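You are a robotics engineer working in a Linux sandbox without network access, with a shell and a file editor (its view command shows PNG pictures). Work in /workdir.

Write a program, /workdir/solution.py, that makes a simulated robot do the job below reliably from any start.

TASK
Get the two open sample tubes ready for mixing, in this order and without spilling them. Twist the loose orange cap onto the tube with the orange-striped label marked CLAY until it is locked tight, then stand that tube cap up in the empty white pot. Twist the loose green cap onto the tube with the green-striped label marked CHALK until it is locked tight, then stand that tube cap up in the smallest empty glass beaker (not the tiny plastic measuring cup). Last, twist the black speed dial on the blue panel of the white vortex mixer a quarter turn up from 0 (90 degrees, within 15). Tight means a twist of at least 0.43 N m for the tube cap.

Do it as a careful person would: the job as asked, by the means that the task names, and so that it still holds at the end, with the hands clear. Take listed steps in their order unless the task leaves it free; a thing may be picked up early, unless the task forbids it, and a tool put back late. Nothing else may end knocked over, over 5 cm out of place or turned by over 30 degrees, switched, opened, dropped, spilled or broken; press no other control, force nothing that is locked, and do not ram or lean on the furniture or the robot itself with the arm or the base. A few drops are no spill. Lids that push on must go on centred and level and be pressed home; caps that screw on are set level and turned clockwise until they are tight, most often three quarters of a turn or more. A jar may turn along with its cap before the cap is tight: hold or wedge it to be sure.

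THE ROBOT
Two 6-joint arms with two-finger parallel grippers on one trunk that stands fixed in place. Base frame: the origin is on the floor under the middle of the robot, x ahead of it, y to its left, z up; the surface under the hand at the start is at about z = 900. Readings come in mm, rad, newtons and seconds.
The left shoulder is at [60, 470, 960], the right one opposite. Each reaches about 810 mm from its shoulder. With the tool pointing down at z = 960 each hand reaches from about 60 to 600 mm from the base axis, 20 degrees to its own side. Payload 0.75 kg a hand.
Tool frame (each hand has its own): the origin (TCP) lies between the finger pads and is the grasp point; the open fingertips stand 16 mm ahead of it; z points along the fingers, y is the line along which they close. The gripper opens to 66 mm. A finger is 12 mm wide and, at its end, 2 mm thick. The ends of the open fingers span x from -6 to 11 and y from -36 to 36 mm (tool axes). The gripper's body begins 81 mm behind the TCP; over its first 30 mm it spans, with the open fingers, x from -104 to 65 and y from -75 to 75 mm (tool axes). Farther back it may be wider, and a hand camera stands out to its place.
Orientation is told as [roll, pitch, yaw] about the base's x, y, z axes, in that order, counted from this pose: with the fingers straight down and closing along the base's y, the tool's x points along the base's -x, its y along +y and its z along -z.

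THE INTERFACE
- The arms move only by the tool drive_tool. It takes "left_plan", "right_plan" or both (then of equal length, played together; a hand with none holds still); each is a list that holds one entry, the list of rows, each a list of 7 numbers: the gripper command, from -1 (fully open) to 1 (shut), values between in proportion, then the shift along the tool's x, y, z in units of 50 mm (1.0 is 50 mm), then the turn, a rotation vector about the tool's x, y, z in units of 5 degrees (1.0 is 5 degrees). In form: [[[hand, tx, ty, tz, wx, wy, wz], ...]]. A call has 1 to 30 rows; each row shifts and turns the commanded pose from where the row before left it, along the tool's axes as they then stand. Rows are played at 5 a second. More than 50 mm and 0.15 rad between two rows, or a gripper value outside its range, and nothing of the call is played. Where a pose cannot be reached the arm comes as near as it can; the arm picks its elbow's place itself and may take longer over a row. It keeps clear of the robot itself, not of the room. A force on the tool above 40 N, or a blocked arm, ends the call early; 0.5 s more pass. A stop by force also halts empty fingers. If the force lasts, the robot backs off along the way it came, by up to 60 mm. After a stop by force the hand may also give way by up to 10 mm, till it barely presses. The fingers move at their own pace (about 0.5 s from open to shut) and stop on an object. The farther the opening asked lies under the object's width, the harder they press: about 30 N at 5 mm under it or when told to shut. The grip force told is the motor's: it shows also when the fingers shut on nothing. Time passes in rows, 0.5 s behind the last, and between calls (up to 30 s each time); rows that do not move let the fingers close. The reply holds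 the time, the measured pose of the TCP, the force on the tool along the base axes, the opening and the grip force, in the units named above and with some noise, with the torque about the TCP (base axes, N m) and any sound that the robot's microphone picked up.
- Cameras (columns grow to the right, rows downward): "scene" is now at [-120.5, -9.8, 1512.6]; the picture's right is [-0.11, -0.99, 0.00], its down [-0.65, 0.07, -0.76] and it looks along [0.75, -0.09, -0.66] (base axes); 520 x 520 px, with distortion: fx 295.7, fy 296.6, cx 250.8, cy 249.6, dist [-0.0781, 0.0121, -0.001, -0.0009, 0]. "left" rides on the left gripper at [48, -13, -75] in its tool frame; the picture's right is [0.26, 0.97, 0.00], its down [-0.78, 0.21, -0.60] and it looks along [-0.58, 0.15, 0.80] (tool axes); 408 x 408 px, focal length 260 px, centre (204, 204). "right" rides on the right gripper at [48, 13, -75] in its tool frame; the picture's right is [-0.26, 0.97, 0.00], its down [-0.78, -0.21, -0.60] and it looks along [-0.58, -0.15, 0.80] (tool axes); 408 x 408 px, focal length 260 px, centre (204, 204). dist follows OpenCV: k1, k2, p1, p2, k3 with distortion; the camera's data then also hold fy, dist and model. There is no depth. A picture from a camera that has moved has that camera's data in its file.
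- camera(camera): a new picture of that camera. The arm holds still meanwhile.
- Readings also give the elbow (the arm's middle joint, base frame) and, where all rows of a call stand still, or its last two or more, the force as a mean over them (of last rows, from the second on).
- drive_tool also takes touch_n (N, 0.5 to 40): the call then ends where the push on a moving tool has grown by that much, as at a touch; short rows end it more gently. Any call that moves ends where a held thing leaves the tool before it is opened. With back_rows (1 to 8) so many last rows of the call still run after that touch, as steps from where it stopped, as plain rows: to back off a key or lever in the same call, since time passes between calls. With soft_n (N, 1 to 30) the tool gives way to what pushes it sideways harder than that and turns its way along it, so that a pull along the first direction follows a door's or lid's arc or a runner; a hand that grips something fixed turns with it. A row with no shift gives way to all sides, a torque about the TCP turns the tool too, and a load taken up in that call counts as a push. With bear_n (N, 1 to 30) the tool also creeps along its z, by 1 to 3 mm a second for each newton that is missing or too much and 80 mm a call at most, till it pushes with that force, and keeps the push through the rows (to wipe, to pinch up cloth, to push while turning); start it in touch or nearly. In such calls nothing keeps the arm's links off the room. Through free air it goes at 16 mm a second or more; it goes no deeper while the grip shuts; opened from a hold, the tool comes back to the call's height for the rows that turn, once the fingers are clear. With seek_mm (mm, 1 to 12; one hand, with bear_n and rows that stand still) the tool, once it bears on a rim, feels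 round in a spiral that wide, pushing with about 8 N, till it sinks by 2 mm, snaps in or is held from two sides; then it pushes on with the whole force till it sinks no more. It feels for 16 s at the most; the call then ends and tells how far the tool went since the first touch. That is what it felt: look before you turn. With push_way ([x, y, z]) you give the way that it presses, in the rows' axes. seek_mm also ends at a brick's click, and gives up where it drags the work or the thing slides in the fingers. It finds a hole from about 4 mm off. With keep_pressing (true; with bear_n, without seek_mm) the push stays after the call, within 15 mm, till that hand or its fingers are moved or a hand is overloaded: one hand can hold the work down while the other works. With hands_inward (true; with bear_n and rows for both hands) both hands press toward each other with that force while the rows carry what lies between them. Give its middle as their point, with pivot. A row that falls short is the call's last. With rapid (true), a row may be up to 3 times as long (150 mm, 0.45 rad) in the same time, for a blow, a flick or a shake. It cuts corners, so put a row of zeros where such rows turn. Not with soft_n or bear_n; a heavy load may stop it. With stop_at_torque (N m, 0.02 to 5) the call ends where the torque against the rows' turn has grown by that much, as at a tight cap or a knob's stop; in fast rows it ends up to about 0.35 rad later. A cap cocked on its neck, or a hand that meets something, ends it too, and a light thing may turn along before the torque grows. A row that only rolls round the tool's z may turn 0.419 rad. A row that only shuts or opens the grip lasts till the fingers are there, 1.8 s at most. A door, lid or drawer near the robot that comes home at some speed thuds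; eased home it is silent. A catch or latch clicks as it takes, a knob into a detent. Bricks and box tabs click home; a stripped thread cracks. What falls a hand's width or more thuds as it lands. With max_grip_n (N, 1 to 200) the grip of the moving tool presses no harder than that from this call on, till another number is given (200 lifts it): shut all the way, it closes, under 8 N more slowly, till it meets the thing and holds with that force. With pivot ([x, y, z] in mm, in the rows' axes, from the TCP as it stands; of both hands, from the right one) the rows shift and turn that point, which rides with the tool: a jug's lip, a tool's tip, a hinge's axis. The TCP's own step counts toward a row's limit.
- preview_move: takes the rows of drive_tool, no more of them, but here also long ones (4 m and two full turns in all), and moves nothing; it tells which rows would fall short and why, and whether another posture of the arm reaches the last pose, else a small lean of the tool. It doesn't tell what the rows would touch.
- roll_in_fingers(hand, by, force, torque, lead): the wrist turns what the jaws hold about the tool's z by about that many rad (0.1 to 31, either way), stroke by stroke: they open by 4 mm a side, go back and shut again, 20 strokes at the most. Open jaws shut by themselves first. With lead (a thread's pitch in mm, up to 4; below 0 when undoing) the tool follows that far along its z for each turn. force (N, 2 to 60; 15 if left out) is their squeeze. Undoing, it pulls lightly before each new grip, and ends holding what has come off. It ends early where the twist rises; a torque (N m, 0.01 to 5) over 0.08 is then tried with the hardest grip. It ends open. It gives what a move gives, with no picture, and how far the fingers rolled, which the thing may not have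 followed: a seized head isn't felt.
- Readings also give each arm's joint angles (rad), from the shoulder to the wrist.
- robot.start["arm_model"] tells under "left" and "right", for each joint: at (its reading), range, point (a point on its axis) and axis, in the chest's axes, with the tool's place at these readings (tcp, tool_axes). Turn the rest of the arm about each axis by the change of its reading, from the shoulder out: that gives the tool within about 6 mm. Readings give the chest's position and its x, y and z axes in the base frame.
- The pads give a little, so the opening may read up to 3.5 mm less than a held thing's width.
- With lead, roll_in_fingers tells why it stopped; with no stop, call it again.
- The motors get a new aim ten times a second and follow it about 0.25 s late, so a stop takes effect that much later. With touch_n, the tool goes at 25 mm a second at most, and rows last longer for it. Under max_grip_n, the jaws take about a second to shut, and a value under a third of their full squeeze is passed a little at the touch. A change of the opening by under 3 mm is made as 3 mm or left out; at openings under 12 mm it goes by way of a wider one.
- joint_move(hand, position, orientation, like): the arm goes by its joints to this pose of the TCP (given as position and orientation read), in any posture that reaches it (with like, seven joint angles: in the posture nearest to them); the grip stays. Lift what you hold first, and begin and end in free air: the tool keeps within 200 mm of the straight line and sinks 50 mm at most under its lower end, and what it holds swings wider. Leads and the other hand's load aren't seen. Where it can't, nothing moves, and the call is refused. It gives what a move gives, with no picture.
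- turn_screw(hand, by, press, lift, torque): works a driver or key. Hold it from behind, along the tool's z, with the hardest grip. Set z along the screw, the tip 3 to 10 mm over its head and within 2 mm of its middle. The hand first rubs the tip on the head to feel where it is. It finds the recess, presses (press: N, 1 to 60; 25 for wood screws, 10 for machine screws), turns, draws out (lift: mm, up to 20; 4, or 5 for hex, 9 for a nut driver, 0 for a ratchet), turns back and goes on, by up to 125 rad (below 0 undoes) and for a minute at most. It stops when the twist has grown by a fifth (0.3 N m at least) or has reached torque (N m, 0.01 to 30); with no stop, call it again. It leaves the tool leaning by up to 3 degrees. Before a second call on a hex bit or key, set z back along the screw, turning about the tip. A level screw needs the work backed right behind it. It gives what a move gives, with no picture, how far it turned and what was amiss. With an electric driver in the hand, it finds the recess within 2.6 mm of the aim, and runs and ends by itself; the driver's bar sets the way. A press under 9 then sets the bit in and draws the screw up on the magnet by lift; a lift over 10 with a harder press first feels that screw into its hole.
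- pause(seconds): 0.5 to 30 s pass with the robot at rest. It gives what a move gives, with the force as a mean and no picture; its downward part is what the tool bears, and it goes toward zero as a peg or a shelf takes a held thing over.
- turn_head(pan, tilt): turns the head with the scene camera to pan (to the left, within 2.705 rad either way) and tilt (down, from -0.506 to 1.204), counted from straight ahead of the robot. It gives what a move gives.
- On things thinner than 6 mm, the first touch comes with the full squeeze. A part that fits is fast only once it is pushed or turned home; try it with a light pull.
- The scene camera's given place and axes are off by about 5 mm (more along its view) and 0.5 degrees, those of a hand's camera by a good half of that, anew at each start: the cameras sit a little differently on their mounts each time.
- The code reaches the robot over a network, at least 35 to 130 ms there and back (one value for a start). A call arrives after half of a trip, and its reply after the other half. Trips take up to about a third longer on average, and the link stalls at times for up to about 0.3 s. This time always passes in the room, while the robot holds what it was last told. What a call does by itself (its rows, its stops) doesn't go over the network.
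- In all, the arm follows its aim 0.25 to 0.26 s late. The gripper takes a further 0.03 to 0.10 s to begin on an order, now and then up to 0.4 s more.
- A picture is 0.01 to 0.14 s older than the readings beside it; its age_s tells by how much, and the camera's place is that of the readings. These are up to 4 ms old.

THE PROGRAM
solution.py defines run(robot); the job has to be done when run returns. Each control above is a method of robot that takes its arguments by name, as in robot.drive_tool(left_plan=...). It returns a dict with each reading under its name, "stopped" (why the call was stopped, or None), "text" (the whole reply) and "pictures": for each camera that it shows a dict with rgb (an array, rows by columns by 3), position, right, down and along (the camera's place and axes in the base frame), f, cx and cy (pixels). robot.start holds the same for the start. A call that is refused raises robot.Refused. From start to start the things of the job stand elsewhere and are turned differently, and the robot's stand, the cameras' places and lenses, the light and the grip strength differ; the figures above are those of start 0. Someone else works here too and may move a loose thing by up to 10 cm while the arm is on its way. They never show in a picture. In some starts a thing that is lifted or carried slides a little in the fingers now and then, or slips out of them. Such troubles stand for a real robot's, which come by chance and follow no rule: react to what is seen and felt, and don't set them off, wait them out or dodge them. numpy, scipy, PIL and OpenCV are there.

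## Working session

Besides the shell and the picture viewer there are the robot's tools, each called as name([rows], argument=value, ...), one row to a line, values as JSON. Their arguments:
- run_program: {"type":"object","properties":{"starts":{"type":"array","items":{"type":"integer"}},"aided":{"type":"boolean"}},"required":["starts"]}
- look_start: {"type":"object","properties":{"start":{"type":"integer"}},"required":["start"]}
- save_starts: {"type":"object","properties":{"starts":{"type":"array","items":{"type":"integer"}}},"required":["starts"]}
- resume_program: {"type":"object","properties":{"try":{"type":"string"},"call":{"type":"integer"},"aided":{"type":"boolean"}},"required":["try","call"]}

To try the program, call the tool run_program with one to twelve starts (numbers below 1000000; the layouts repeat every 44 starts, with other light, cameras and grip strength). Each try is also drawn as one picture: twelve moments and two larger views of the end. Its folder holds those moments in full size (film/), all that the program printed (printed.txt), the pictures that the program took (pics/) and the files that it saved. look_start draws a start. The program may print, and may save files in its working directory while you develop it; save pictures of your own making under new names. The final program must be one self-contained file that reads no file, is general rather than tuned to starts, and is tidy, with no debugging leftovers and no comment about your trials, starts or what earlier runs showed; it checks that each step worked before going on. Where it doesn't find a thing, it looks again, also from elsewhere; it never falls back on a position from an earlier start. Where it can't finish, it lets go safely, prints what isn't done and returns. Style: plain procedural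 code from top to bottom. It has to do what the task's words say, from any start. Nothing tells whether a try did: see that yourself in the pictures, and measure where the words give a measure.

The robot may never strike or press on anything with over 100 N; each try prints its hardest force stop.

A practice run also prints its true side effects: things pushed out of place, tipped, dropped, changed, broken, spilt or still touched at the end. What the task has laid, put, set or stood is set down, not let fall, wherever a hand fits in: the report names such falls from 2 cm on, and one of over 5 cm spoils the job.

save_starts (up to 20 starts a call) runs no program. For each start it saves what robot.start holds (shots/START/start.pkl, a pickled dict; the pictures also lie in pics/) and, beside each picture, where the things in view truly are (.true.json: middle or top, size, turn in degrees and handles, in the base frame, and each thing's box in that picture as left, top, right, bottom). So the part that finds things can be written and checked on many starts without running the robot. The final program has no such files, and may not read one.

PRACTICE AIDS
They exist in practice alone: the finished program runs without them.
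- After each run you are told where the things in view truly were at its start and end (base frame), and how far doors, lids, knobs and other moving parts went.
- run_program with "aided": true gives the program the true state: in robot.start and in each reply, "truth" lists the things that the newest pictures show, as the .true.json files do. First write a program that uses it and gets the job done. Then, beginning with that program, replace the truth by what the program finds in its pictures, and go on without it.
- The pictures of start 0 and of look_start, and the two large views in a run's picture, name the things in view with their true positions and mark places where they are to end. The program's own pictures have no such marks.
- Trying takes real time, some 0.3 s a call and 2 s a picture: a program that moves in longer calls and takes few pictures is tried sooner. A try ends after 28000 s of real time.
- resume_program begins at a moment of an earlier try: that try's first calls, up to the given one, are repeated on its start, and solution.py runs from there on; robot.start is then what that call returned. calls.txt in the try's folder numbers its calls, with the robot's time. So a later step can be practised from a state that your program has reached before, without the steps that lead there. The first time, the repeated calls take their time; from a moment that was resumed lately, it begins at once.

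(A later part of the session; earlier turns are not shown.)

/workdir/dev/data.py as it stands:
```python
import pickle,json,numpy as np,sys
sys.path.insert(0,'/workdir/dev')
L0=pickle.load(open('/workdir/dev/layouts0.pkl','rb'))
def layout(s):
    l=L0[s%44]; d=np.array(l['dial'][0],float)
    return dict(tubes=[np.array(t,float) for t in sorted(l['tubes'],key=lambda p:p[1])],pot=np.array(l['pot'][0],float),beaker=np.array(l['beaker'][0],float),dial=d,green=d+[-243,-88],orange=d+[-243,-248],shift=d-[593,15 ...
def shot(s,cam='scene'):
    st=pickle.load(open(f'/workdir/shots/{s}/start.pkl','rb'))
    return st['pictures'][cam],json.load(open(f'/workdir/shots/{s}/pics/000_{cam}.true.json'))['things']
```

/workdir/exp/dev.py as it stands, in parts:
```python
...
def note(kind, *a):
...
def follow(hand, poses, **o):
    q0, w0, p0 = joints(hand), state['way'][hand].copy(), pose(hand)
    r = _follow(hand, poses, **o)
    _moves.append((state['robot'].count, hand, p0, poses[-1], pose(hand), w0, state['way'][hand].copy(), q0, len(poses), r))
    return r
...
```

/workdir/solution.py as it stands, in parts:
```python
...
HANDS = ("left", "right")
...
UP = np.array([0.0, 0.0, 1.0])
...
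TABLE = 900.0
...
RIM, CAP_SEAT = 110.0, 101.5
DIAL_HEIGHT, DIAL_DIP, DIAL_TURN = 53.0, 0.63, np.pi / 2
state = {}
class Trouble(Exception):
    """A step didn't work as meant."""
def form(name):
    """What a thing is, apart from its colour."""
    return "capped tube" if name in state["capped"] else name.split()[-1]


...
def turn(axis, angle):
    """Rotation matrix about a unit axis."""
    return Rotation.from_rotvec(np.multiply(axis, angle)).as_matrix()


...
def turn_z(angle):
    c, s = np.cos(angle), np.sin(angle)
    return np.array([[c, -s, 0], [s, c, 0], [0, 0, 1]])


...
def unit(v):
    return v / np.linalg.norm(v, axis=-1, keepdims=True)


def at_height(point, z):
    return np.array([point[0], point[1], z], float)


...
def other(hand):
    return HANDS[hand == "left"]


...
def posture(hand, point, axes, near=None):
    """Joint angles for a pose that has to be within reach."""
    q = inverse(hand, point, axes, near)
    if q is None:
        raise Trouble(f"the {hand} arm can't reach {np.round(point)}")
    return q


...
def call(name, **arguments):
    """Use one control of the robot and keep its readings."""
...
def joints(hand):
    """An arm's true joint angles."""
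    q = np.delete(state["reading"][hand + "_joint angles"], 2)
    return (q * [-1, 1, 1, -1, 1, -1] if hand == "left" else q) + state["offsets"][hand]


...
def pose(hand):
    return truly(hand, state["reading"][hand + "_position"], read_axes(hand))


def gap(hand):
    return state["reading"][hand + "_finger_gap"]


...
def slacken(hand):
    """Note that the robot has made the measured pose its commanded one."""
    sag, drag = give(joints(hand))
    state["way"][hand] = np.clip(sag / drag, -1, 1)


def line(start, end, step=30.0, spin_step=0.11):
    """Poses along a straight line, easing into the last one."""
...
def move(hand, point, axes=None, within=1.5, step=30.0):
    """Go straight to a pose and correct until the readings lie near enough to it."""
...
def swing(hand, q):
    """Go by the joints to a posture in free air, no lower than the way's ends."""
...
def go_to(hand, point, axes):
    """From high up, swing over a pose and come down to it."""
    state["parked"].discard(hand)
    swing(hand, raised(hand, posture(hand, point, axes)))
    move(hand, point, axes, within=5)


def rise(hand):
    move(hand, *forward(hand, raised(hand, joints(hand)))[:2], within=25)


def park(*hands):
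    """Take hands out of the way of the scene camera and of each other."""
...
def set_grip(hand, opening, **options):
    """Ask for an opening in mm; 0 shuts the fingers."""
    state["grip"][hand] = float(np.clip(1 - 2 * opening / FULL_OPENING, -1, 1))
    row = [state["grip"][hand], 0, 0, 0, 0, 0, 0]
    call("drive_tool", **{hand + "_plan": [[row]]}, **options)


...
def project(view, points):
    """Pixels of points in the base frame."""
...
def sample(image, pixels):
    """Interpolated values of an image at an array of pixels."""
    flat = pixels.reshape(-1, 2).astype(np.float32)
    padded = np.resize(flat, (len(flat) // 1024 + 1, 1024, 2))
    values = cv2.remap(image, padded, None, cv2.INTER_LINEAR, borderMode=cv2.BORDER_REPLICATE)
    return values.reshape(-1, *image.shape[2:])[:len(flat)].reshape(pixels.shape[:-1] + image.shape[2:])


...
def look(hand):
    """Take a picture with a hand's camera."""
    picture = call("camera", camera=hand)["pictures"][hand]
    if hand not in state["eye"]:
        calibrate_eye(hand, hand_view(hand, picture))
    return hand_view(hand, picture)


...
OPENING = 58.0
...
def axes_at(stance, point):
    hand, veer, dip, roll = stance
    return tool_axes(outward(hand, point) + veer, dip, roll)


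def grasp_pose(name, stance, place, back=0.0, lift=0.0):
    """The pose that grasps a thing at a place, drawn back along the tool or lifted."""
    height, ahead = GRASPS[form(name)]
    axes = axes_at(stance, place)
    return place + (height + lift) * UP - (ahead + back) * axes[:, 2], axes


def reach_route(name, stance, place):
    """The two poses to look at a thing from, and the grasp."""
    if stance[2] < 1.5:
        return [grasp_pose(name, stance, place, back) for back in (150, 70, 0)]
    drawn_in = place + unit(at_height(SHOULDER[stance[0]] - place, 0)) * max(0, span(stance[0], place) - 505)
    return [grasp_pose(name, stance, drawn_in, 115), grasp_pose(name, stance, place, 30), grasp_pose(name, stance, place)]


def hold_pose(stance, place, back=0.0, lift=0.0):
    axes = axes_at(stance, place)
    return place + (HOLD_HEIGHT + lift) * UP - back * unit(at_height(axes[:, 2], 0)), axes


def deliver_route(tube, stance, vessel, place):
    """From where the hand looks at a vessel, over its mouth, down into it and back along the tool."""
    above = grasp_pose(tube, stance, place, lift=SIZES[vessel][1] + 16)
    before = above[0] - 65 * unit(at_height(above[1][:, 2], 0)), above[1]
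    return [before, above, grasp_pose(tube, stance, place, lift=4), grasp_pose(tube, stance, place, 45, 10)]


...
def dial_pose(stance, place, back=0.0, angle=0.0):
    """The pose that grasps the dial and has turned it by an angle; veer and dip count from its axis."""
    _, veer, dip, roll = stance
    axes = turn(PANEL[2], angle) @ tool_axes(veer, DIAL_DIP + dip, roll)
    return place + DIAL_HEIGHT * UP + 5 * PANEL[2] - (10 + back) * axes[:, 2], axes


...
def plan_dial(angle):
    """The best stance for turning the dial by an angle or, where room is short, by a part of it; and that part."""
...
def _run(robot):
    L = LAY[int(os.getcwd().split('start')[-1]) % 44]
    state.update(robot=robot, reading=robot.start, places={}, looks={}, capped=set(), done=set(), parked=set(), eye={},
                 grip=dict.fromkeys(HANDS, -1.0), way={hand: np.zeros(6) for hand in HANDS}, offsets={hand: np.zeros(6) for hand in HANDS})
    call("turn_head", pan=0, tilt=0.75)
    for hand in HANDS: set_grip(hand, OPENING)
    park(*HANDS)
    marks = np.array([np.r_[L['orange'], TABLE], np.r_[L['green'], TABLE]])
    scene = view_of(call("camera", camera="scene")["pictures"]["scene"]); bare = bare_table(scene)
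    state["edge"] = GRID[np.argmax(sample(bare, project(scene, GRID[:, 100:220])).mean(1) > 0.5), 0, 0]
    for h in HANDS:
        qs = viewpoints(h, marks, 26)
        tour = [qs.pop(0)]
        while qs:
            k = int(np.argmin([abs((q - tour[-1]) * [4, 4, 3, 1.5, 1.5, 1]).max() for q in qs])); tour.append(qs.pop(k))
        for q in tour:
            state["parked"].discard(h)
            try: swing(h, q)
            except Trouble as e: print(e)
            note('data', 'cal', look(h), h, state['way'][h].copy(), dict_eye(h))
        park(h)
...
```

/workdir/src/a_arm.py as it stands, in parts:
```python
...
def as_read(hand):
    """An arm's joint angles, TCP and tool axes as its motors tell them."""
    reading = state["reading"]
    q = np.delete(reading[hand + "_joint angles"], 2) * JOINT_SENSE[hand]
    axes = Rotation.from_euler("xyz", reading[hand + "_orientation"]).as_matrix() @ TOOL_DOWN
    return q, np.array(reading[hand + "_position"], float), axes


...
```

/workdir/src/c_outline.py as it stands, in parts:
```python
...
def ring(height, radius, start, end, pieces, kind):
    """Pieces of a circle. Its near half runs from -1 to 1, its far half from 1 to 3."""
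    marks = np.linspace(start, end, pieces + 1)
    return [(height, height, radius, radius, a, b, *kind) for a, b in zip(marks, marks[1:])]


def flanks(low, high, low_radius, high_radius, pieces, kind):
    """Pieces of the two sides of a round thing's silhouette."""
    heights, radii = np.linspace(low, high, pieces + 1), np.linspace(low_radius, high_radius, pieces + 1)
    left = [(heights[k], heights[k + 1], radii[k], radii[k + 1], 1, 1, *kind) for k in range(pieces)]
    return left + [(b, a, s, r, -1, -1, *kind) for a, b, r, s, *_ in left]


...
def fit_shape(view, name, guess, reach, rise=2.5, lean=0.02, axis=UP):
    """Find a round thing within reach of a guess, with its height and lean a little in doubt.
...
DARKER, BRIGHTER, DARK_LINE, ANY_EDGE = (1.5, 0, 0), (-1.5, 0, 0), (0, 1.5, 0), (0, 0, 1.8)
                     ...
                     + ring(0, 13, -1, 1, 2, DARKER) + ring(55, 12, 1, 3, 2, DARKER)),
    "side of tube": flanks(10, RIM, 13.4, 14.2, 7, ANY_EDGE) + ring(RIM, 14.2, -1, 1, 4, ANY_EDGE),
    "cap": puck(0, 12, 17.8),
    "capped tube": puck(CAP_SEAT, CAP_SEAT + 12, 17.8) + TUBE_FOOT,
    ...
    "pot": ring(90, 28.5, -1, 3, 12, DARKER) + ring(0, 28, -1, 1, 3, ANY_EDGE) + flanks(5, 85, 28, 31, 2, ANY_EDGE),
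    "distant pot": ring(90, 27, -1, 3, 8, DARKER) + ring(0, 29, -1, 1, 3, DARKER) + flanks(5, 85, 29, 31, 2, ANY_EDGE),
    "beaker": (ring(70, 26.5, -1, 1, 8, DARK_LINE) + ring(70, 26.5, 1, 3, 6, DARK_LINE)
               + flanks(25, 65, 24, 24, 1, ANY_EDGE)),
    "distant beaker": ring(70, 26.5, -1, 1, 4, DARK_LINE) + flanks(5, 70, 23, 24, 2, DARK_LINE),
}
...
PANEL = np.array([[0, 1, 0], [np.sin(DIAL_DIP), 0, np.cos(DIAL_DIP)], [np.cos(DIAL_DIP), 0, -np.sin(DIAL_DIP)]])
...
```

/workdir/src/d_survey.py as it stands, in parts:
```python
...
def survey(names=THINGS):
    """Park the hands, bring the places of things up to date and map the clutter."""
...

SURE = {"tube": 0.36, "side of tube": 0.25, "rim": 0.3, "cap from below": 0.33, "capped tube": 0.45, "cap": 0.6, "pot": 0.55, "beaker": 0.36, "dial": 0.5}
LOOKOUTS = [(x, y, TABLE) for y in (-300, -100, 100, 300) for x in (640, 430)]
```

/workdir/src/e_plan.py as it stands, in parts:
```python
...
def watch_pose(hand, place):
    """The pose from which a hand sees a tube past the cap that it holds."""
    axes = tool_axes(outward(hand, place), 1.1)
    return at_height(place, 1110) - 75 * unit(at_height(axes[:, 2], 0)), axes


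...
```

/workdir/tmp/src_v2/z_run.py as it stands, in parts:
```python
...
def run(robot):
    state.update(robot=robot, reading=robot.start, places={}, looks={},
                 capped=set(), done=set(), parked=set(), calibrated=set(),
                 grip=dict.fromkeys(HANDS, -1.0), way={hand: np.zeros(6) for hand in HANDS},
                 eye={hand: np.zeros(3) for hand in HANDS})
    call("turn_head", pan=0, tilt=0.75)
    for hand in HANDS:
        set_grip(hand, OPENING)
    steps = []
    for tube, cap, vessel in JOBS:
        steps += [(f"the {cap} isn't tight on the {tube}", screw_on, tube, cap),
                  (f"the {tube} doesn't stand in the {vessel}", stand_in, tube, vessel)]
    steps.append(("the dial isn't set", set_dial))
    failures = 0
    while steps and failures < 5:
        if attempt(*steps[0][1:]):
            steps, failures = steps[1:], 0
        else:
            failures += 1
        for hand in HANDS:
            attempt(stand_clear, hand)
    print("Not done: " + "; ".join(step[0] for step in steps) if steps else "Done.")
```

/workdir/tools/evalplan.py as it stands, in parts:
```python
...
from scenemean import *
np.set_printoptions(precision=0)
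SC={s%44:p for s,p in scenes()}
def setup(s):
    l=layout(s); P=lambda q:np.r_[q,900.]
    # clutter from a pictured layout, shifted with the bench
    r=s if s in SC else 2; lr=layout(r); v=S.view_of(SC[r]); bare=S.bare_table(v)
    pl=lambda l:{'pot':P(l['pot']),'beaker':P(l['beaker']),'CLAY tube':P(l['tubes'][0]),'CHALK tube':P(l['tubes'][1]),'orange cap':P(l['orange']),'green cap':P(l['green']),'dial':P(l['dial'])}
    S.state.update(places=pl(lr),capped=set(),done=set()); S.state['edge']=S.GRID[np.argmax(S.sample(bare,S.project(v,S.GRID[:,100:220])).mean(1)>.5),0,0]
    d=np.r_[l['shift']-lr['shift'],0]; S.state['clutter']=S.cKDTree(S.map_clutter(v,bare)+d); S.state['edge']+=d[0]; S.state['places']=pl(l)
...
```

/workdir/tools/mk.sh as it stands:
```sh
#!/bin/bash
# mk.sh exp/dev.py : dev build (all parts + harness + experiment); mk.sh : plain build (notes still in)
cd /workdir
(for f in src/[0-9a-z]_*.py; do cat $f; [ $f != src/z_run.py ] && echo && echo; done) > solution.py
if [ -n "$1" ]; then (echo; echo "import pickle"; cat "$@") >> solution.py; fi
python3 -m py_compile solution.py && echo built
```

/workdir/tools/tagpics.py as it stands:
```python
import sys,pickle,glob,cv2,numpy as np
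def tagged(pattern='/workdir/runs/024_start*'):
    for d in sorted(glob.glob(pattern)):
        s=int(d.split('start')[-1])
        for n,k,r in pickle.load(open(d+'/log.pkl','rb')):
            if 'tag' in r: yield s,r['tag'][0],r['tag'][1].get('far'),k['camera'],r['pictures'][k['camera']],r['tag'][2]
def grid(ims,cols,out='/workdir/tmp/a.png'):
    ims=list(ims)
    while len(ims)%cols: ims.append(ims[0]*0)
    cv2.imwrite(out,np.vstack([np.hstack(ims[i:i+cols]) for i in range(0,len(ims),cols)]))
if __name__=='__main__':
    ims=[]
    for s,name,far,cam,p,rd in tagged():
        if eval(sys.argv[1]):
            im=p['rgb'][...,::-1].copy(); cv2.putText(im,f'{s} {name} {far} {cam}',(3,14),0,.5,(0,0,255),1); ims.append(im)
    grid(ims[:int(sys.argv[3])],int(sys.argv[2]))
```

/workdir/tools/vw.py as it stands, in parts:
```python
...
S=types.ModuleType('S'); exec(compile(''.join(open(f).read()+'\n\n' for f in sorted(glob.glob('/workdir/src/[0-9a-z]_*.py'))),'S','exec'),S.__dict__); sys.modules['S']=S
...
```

View /workdir/tmp/a.png

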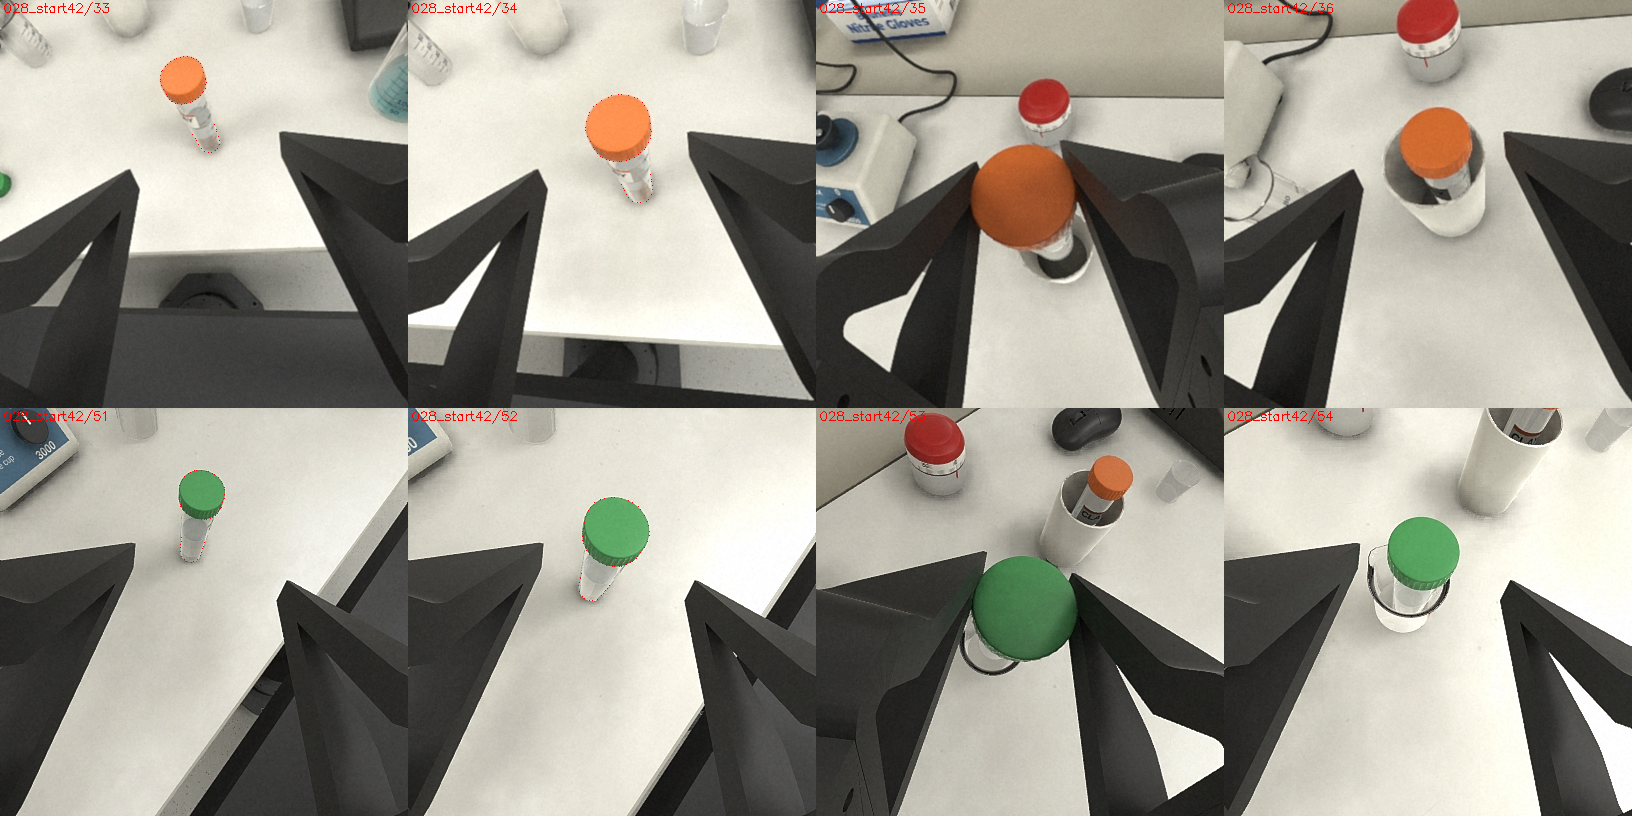

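```bash
cd /workdir && cat > src/f_steps.py <<'EOF'
# ---------------------------------------------------------------- taking and putting

WIDTHS = {"cap": (31, 37.5), "tube": (16, 29.5), "capped tube": (30, 37.5), "dial": (21, 29)}


def measure(hand, name, reach, shape=None):
    """Bring a thing's place up to date with a hand's camera; gives its foot."""
    shape = shape or form(name)
    score, foot, _ = fit_shape(look(hand), shape, state["places"][name], reach, rise=1.5)
    if score < SURE[shape]:
        del state["places"][name]
        raise Trouble(f"the {name} isn't where it was")
    state["places"][name] = at_height(foot, TABLE)
    return foot


def holds(hand, name):
    return WIDTHS[form(name)][0] < gap(hand) < WIDTHS[form(name)][1]


def grip(hand, name):
    set_grip(hand, 0)
    note("grip", name, hand, gap(hand))
    if not holds(hand, name):
        raise Trouble(f"the {hand} hand didn't get hold of the {name}")


def release(hand, back=55):
    """Open a hand and draw it back along its fingers."""
    set_grip(hand, OPENING)
    point, axes = pose(hand)
    move(hand, point - back * axes[:, 2] + 8 * UP, within=6)


def touch_down(hand, target):
    """Lower a hand toward a pose and feel for what bears it there, in short steps."""
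    move(hand, target[0] + 6 * UP, target[1], within=2.5, step=10)
    for _ in range(8):
        height = pose(hand)[0][2]
        follow(hand, [(at_height(target[0], height - 3.5), target[1])])
        if pose(hand)[0][2] > height - 1.4:
            note("down", pose(hand)[0] - target[0])
            return
    raise Trouble(f"the {hand} hand finds nothing to stand on")


def close_in(name, stance):
    """Bring an open hand round a thing, measuring it on the way; gives its foot."""
    hand = stance[0]
    go_to(hand, *reach_route(name, stance, state["places"][name])[0])
    move(hand, *reach_route(name, stance, measure(hand, name, 18))[1], within=3)
    foot = measure(hand, name, 6)
    move(hand, *reach_route(name, stance, foot)[2])
    return foot


def carry(hand, name, route, trail):
    """Move a held thing through poses, which are added to its trail."""
    for target in route:
        trail.append(pose(hand))
        move(hand, *target, within=2.5, step=20)
        note("carried", name, gap(hand))
        if not holds(hand, name):
            raise Trouble(f"the {name} slipped out of the fingers")


def give_up(hand, name, trail):
    """Take a held thing back the way it came and let go; forget where a lost thing was."""
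    if trail and holds(hand, name):
        for target in trail[:0:-1]:
            move(hand, *target, within=3, step=20)
        touch_down(hand, trail[0])
    else:
        state["places"].pop(name, None)
    release(hand)


def shift(name, stance, spot):
    """Carry a thing low over the table to a spot."""
    hand, trail = stance[0], []
    foot = close_in(name, stance)
    try:
        grip(hand, name)
        carry(hand, name, [grasp_pose(name, stance, end, lift=15) for end in (foot, spot)], trail)
        touch_down(hand, grasp_pose(name, stance, spot))
    except Trouble:
        give_up(hand, name, trail)
        raise
    release(hand)
    rise(hand)
    settle(name, spot)


def settle(name, place):
    """Note where the robot itself has put a thing."""
    state["places"][name] = place
    state["looks"].pop(name, None)


def prepare(plan, *names):
    """Survey and plan a step, first carrying things to where the plan wants them."""
    for _ in range(4):
        survey()
        errand, *stances = plan(*names)
        note("stances", errand, stances)
        if not errand:
            return stances
        shift(*errand)
    raise Trouble(f"found no good place for the {names[0]}")


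# ---------------------------------------------------------------- capping

CAP_AHEAD = 18.5        # from the TCP to the lower edge of a held cap
FIRST_ROLL, LAST_ROLL = -2.75, 2.85
TIGHT = 0.56            # N m as read, which includes about 0.09 of the wrist's friction


def roll_by(hand, angle, pace, **options):
    """Turn a hand clockwise about its fingers' axis; gives why it was stopped."""
    count = min(int(abs(angle) / pace) + 1, 30)
    row = [state["grip"][hand], 0, 0, 0, 0, 0, np.degrees(angle / count) / 5]
    stopped = call("drive_tool", **{hand + "_plan": [[row] * count]}, **options)["stopped"]
    if options:
        slacken(hand)
    return stopped


def twist(hand):
    """The torque with which a hand turns clockwise."""
    return -np.dot(state["reading"][hand + "_ft_torque"], as_read(hand)[2][:, 2])


def over_tube(hand, foot, height, roll):
    """The pose that holds a cap level at a height over a tube's foot, with the wrist rolled to an angle."""
    point = at_height(foot, TABLE + height + CAP_AHEAD)
    axes = axes_at((hand, 0, np.pi / 2, 0), foot)
    return point, axes @ turn_z(roll + state["errors"][hand]["joints"][5] - posture(hand, point, axes)[5])


def wrist_roll(hand):
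    return as_read(hand)[0][5]


def hold_tube(tube, stance, capper):
    """Grip a tube from the side, while the capping hand watches it from above."""
    holder = stance[0]
    go_to(holder, *hold_pose(stance, measure(capper, tube, 18), 65, 12))
    foot = measure(capper, tube, 6)
    note("picture", look(holder))
    move(holder, *hold_pose(stance, foot, 25), within=2)
    move(holder, *hold_pose(stance, foot), within=1.2)
    note("picture", look(holder))
    set_grip(holder, 0)
    note("grip", tube, gap(holder))
    if not 20 < gap(holder) < 29:
        raise Trouble(f"the {holder} hand didn't get hold of the {tube}")
    return foot


def seen_at(hand, shape, guess, reach):
    """Place and axis of something right before a hand's camera."""
    score, foot, axis = fit_shape(look(hand), shape, guess, reach, rise=0.6 * reach)
    if score < SURE[shape]:
        raise Trouble(f"can't make out the {shape}")
    return foot, axis


def seat_cap(cap, capper, holder, foot):
    """Steer a held cap onto a held tube by the holding hand's camera."""
    foot, axis = seen_at(holder, "rim", foot, 4)
    rim = foot + RIM * axis
    guess, reach = pose(capper)[0] - CAP_AHEAD * UP, 8
    for height in (5, 2.5, -11) * 4:
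        start, axes = pose(capper)
        if not holds(capper, cap):
            raise Trouble(f"the {cap} slipped out of the fingers")
        place, cap_axis = seen_at(holder, "cap from below", guess, reach)
        note("offset", place - rim, cap_axis - axis, start - place, gap(capper))
        if place[2] < rim[2] - 3.5:
            return
        follow(capper, line((start, axes), (start + rim - place + height * UP, axes), 4))
        guess, reach = place + pose(capper)[0] - start, 4
    raise Trouble(f"the {cap} won't go over the tube's mouth")


def wind_back(hand, name):
    """Take a new grip on a cap, wound back for more twisting."""
    set_grip(hand, 46)
    roll_by(hand, FIRST_ROLL + 1 - wrist_roll(hand), 0.4)
    grip(hand, name)


def run_down(cap, capper):
    """Spin a seated cap down its thread until it resists."""
    for _ in range(3):
        stopped = roll_by(capper, LAST_ROLL - wrist_roll(capper), 0.17, bear_n=4, stop_at_torque=0.14)
        note("run", stopped, wrist_roll(capper), twist(capper), pose(capper)[0], gap(capper))
        if stopped:
            return
        wind_back(capper, cap)
    raise Trouble(f"the {cap} turns without catching its thread")


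def tighten(cap, capper, holder):
    """Hold the tube deep in the fingers and twist its cap in small steps until it is tight."""
    set_grip(holder, 40)
    point, axes = pose(holder)
    move(holder, point + 14 * unit(at_height(axes[:, 2], 0)), axes, within=2)
    set_grip(holder, 0)
    note("deep", gap(holder))
    for step in range(24):
        if wrist_roll(capper) > LAST_ROLL:
            wind_back(capper, cap)
        roll_by(capper, np.clip((TIGHT - twist(capper)) / 1.5, 0.04, 0.15), 0.04, bear_n=10 + step // 2)
        note("tight", wrist_roll(capper), twist(capper), gap(capper), gap(holder), pose(capper)[0])
        if twist(capper) >= TIGHT:
            return
    raise Trouble(f"the {cap} doesn't get tight")


def screw_on(tube, cap):
    """Twist a cap onto a tube with one hand while the other holds the tube."""
    hold, fetch = prepare(plan_capping, tube, cap)
    holder, capper, trail, foot = hold[0], other(hold[0]), [], state["places"][tube]
    if fetch:
        cap_foot = close_in(cap, fetch)
    try:
        if fetch:
            grip(capper, cap)
            carry(capper, cap, [reach_route(cap, fetch, cap_foot + 15 * UP)[0]], trail)
            home = joints(capper)
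        swing(capper, posture(capper, *watch_pose(capper, foot)))
        try:
            foot = hold_tube(tube, hold, capper)
            swing(capper, posture(capper, *over_tube(capper, foot, RIM + 45, FIRST_ROLL)))
            note("friction", twist(capper), gap(capper))
            move(capper, *over_tube(capper, foot, RIM + 12 if fetch else CAP_SEAT, FIRST_ROLL), within=2)
            if fetch:
                seat_cap(cap, capper, holder, foot)
                state["capped"].add(tube)
                state["done"].add(cap)
                del state["places"][cap], trail[:]
                settle(tube, at_height(foot, TABLE))
            else:
                grip(capper, cap)
            run_down(cap, capper)
            tighten(cap, capper, holder)
        finally:
            if not trail:
                set_grip(capper, OPENING)
            move(capper, at_height(pose(capper)[0], max(pose(capper)[0][2], TABLE + RIM + 65)), within=8)
            set_grip(holder, OPENING)
            if holder not in state["parked"]:
                move(holder, *hold_pose(hold, foot, 65, 12), within=8)
                swing(capper, posture(capper, *watch_pose(capper, foot)))
                note("picture", look(capper))
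                rise(holder)
                park(holder)
    except Trouble:
        if trail:
            if holds(capper, cap):
                swing(capper, home)
            give_up(capper, cap, trail)
        raise


# ---------------------------------------------------------------- standing a tube in a vessel

def stand_in(tube, vessel):
    """Carry a capped tube to a vessel and stand it on the vessel's floor."""
    take, lift, put = prepare(plan_delivery, tube, vessel)
    hand, trail = put[0], []
    go_to(hand, *deliver_route(tube, put, vessel, state["places"][vessel])[0])
    move(hand, *deliver_route(tube, put, vessel, measure(hand, vessel, 18))[1], within=3)
    target = at_height(measure(hand, vessel, 6), TABLE)
    rise(hand)
    foot = close_in(tube, take)
    _, above, down, _ = deliver_route(tube, put, vessel, target)
    try:
        grip(hand, tube)
        note("picture", look(hand))
        carry(hand, tube, [grasp_pose(tube, take, foot, lift=lift), grasp_pose(tube, put, target, lift=lift), above], trail)
        fit_shape(look(hand), "rim of " + vessel, target, 6, rise=1.5)
        trail.append(above)
        for depth in (18, 32):
            follow(hand, line(pose(hand), (above[0] - depth * UP, above[1]), 8))
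        note("entered", pose(hand)[0] - above[0])
        if pose(hand)[0][2] > above[0][2] - 26:
            raise Trouble(f"the {tube} doesn't go into the {vessel}")
        touch_down(hand, down)
    except Trouble:
        give_up(hand, tube, trail)
        raise
    release(hand, 45)
    score, cap, _ = fit_shape(look(hand), "cap", target + (CAP_SEAT + 4) * UP, 22, rise=4, lean=0.08)
    rise(hand)
    if score < SURE["cap"]:
        del state["places"][tube]
        raise Trouble(f"the {tube} isn't seen standing in the {vessel}")
    settle(tube, at_height(cap, TABLE + 5))
    state["done"] |= {tube, vessel}


# ---------------------------------------------------------------- the dial

def read_dial(hand, place, reach):
    """The dial's place as a hand measures it, and how far its pointer has turned clockwise from the top."""
    view = look(hand)
    score, face, _ = fit_shape(view, "dial", place + DIAL_HEIGHT * UP, reach, axis=-PANEL[2])
    if score < SURE["dial"]:
        del state["places"]["dial"]
        raise Trouble("the dial isn't where it was")
    angles = np.radians(np.arange(-90, 270))
    rays = np.c_[-np.sin(angles), np.cos(angles)] @ PANEL[:2]
    light = sample(np.exp(view["grey"]), project(view, face + np.arange(5, 11.1, 0.5)[:, None, None] * rays)).mean(0)
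    angle = angles[np.convolve(np.tile(light, 3), np.hanning(21), "same")[360:720].argmax()]
    note("pointer", np.degrees(angle))
    return face - DIAL_HEIGHT * UP, angle


def set_dial():
    """Twist the dial until its pointer shows a quarter turn."""
    survey()
    angle = 0.0
    for _ in range(6):
        stance, stroke = plan_dial(DIAL_TURN - angle)
        note("stances", stance, stroke)
        hand, place = stance[0], state["places"]["dial"]
        park(other(hand))
        go_to(hand, *dial_pose(stance, place, 120))
        place, _ = read_dial(hand, place, 18)
        move(hand, *dial_pose(stance, place, 45), within=3)
        place, angle = read_dial(hand, place, 6)
        stroke = np.clip(DIAL_TURN - angle, min(stroke, 0) - 0.1, max(stroke, 0) + 0.1)
        move(hand, *dial_pose(stance, place))
        try:
            grip(hand, "dial")
            follow(hand, [dial_pose(stance, place, 0, share * stroke) for share in np.linspace(0, 1, 20)[1:]])
        finally:
            release(hand, 45)
        _, angle = read_dial(hand, place, 6)
        rise(hand)
        if abs(angle - DIAL_TURN) < 0.12:
            return
    raise Trouble("the dial doesn't come to a quarter turn")
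EOF
python3 - <<'EOF'
p='/workdir/src/z_run.py'; s=open(p).read()
a=s.index('    state.update(robot'); b=s.index('    call("turn_head"')
s=s[:a]+'''    state.update(robot=robot, reading=robot.start, places={}, looks={}, capped=set(), done=set(), parked=set(),
                 grip=dict.fromkeys(HANDS, -1.0), way={hand: np.zeros(6) for hand in HANDS},
                 errors={hand: {kind: 0 * doubt for kind, doubt in DOUBTS.items()} for hand in HANDS})
'''+s[b:]
s=s.replace('    steps = []\n','    steps = [("the arms aren\'t calibrated", calibrate)]\n')
open(p,'w').write(s)
p='/workdir/src/c_outline.py'; s=open(p).read()
s=s.replace('''    "side of tube": flanks(10, RIM, 13.4, 14.2, 7, ANY_EDGE) + ring(RIM, 14.2, -1, 1, 4, ANY_EDGE),
''','')
s=s.replace('''    "distant pot":''','''    "rim of pot": ring(90, 28.5, -0.9, 0.9, 6, DARKER),
    "distant pot":''')
s=s.replace('''    "distant beaker":''','''    "rim of beaker": ring(70, 26.5, -0.9, 0.9, 6, DARK_LINE),
    "distant beaker":''')
open(p,'w').write(s)
p='/workdir/src/d_survey.py'; s=open(p).read()
s=s.replace('''SURE = {"tube": 0.36, "side of tube": 0.25, "rim": 0.3, "cap from below": 0.33, "capped tube": 0.45, "cap": 0.6, "pot": 0.55, "beaker": 0.36, "dial": 0.5}''','''SURE = {"tube": 0.34, "rim": 0.2, "cap from below": 0.25, "capped tube": 0.45, "cap": 0.55, "pot": 0.5, "beaker": 0.33, "dial": 0.45}''')
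open(p,'w').write(s)
p='/workdir/tools/evalplan.py'; s=open(p).read()
s=s.replace("np.set_printoptions(precision=0)","np.set_printoptions(precision=0); S.state['errors']={h:{k:0*v for k,v in S.DOUBTS.items()} for h in S.HANDS}")
open(p,'w').write(s)
p='/workdir/exp/dev.py'; s=open(p).read()
s=s.replace("""q0, w0, p0 = joints(hand), state['way'][hand].copy(), pose(hand)""","""q0, w0, p0 = joints(hand), state['way'][hand].copy(), pose(hand)""")
open(p,'w').write(s)
EOF
cat tools/scenemean.py | head -20; tools/mk.sh exp/dev.py; python3 -m pyflakes solution.py 2>&1 | head; export OMP_NUM_THREADS=1 OPENBLAS_NUM_THREADS=1; time python3 tools/evalplan.py
```

```text
import sys;sys.path.insert(0,'/workdir/tools')
from evalfit import *
def scenes():
    by={}
    for s,name,far,cam,p,rd in ALL:
        if cam=='scene': by.setdefault(s,[]).append(p)
    for s,ps in by.items(): yield s,dict(ps[0],rgb=np.mean([p['rgb'] for p in ps],0))
if __name__=='__main__':
  ims=[]
  for s,p in list(scenes())[:8]:
    v=S.view_of(p); d=S.relief(v,.6)
    im=np.hstack([p['rgb'][190:330,110:410,::-1].astype(np.uint8),cv2.cvtColor(np.clip(128+d[190:330,110:410]*70,0,255).astype(np.uint8),8)]) if 0 else p['rgb'][170:330,90:430,::-1].astype(np.uint8)
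    ims.append(cv2.resize(im,None,fx=2.4,fy=2.4,interpolation=cv2.INTER_CUBIC))
  grid(ims,2)
built
python3.13: No module named pyflakesTraceback (most recent call last):
  File "/workdir/tools/evalplan.py", line 2, in <module>
    from scenemean import *
  File "/workdir/tools/scenemean.py", line 2, in <module>
    from evalfit import *
  File "/workdir/tools/evalfit.py", line 9, in <module>
    if S.calibrate_eye(cam,S.hand_view(cam,p)): EYE[s,cam]=S.state['eye'][cam]
       ^^^^^^^^^^^^^^^
AttributeError: module 'solution' has no attribute 'calibrate_eye'. Did you mean: 'calibrate'?

real	0m2.462s
user	0m1.350s
sys	0m0.860s
```

```bash
cd /workdir && head -12 tools/evalfit.py; ls runs/024_start15/ runs/024_start15/pics | head -30; ls runs/03*/pics/*scene*.png | head -30; cat $(ls runs/032_start1001/pics/*scene*.json | tail -1)
```

```text
import sys,time;sys.path.insert(0,'/workdir/dev');sys.path.insert(0,'/workdir');sys.path.insert(0,'/workdir/tools')
from tagpics import *; import solution as S; from data import layout
from multiprocessing import Pool
np.set_printoptions(suppress=True,precision=1,linewidth=160)
ALL=list(tagged()); EYE={}
for s,name,far,cam,p,rd in ALL:
    if (s,cam) in EYE or cam=='scene' or name.startswith('grip'): continue
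    S.state.update(reading=rd,eye={cam:np.zeros(3)})
    if S.calibrate_eye(cam,S.hand_view(cam,p)): EYE[s,cam]=S.state['eye'][cam]
KIND=dict(clay='tube',chalk='tube',pot='pot',beaker='beaker',orange='cap',green='cap')
def truth(s,name):
    l=layout(s); return np.r_[l['tubes'][name=='chalk'] if KIND[name]=='tube' else l[name],900]
runs/024_start15/:
calls.txt
film
film.png
log.pkl
pics
printed.txt
solution.py

runs/024_start15/pics:
000_left.json
000_left.png
000_right.json
000_right.png
000_scene.json
000_scene.png
002_left.json
002_left.png
004_right.json
004_right.png
006_scene.json
006_scene.png
007_scene.json
007_scene.png
008_scene.json
008_scene.png
010_left.json
010_left.png
012_left.json
012_left.png
runs/030_start1001/pics/000_scene.png
runs/030_start1001/pics/007_scene.png
runs/030_start1002/pics/000_scene.png
runs/030_start1002/pics/007_scene.png
runs/030_start1004/pics/000_scene.png
runs/030_start1004/pics/007_scene.png
runs/030_start1010/pics/000_scene.png
runs/030_start1010/pics/007_scene.png
runs/030_start1013/pics/000_scene.png
runs/030_start1013/pics/007_scene.png
runs/030_start1017/pics/000_scene.png
runs/030_start1017/pics/007_scene.png
runs/030_start1020/pics/000_scene.png
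runs/030_start1020/pics/007_scene.png
runs/030_start1025/pics/000_scene.png
runs/030_start1025/pics/007_scene.png
runs/031_start1001/pics/000_scene.png
runs/031_start1001/pics/007_scene.png
runs/031_start1003/pics/000_scene.png
runs/031_start1003/pics/007_scene.png
runs/031_start1004/pics/000_scene.png
runs/031_start1004/pics/007_scene.png
runs/031_start1020/pics/000_scene.png
runs/031_start1020/pics/007_scene.png
runs/032_start1001/pics/000_scene.png
runs/032_start1001/pics/007_scene.png
runs/032_start1003/pics/000_scene.png
runs/032_start1003/pics/007_scene.png
runs/032_start1004/pics/000_scene.png
runs/032_start1004/pics/007_scene.png
{"position": [-121.5, -0.0, 1509.4], "right": [0.0001, -1.0, 0.0], "down": [-0.6825, -0.0001, -0.7309], "along": [0.7309, 0.0001, -0.6825], "f": 275.0, "cx": 250.8, "cy": 249.6, "fy": 275.8, "dist": [-0.0781, 0.0121, -0.001, -0.0009, 0], "model": "radial", "age_s": 0.045}
```

```bash
cd /workdir && python3 - <<'EOF'
p='/workdir/tools/evalplan.py'; s=open(p).read()
a=s.index('def setup(s):')
s='''import sys;sys.path.insert(0,'/workdir/tools')
from vw import *
import json
from data import layout
from multiprocessing import Pool
np.set_printoptions(precision=0); S.state['errors']={h:{k:0*v for k,v in S.DOUBTS.items()} for h in S.HANDS}
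SC={}
for f in sorted(glob.glob('/workdir/runs/0[2-9]*/pics/007_scene.png')):
    if int(f.split('/')[3][:3])>=24: SC[int(f.split('start')[1].split('/')[0])%44]=dict(json.load(open(f[:-3]+'json')),rgb=cv2.imread(f)[...,::-1])
'''+s[a:]
open(p,'w').write(s)
EOF
export OMP_NUM_THREADS=1 OPENBLAS_NUM_THREADS=1; (time python3 tools/evalplan.py > tmp/plan.txt 2>&1) 2> tmp/plan.time & 
tools/mk.sh exp/dev.py
```

```text
built
```

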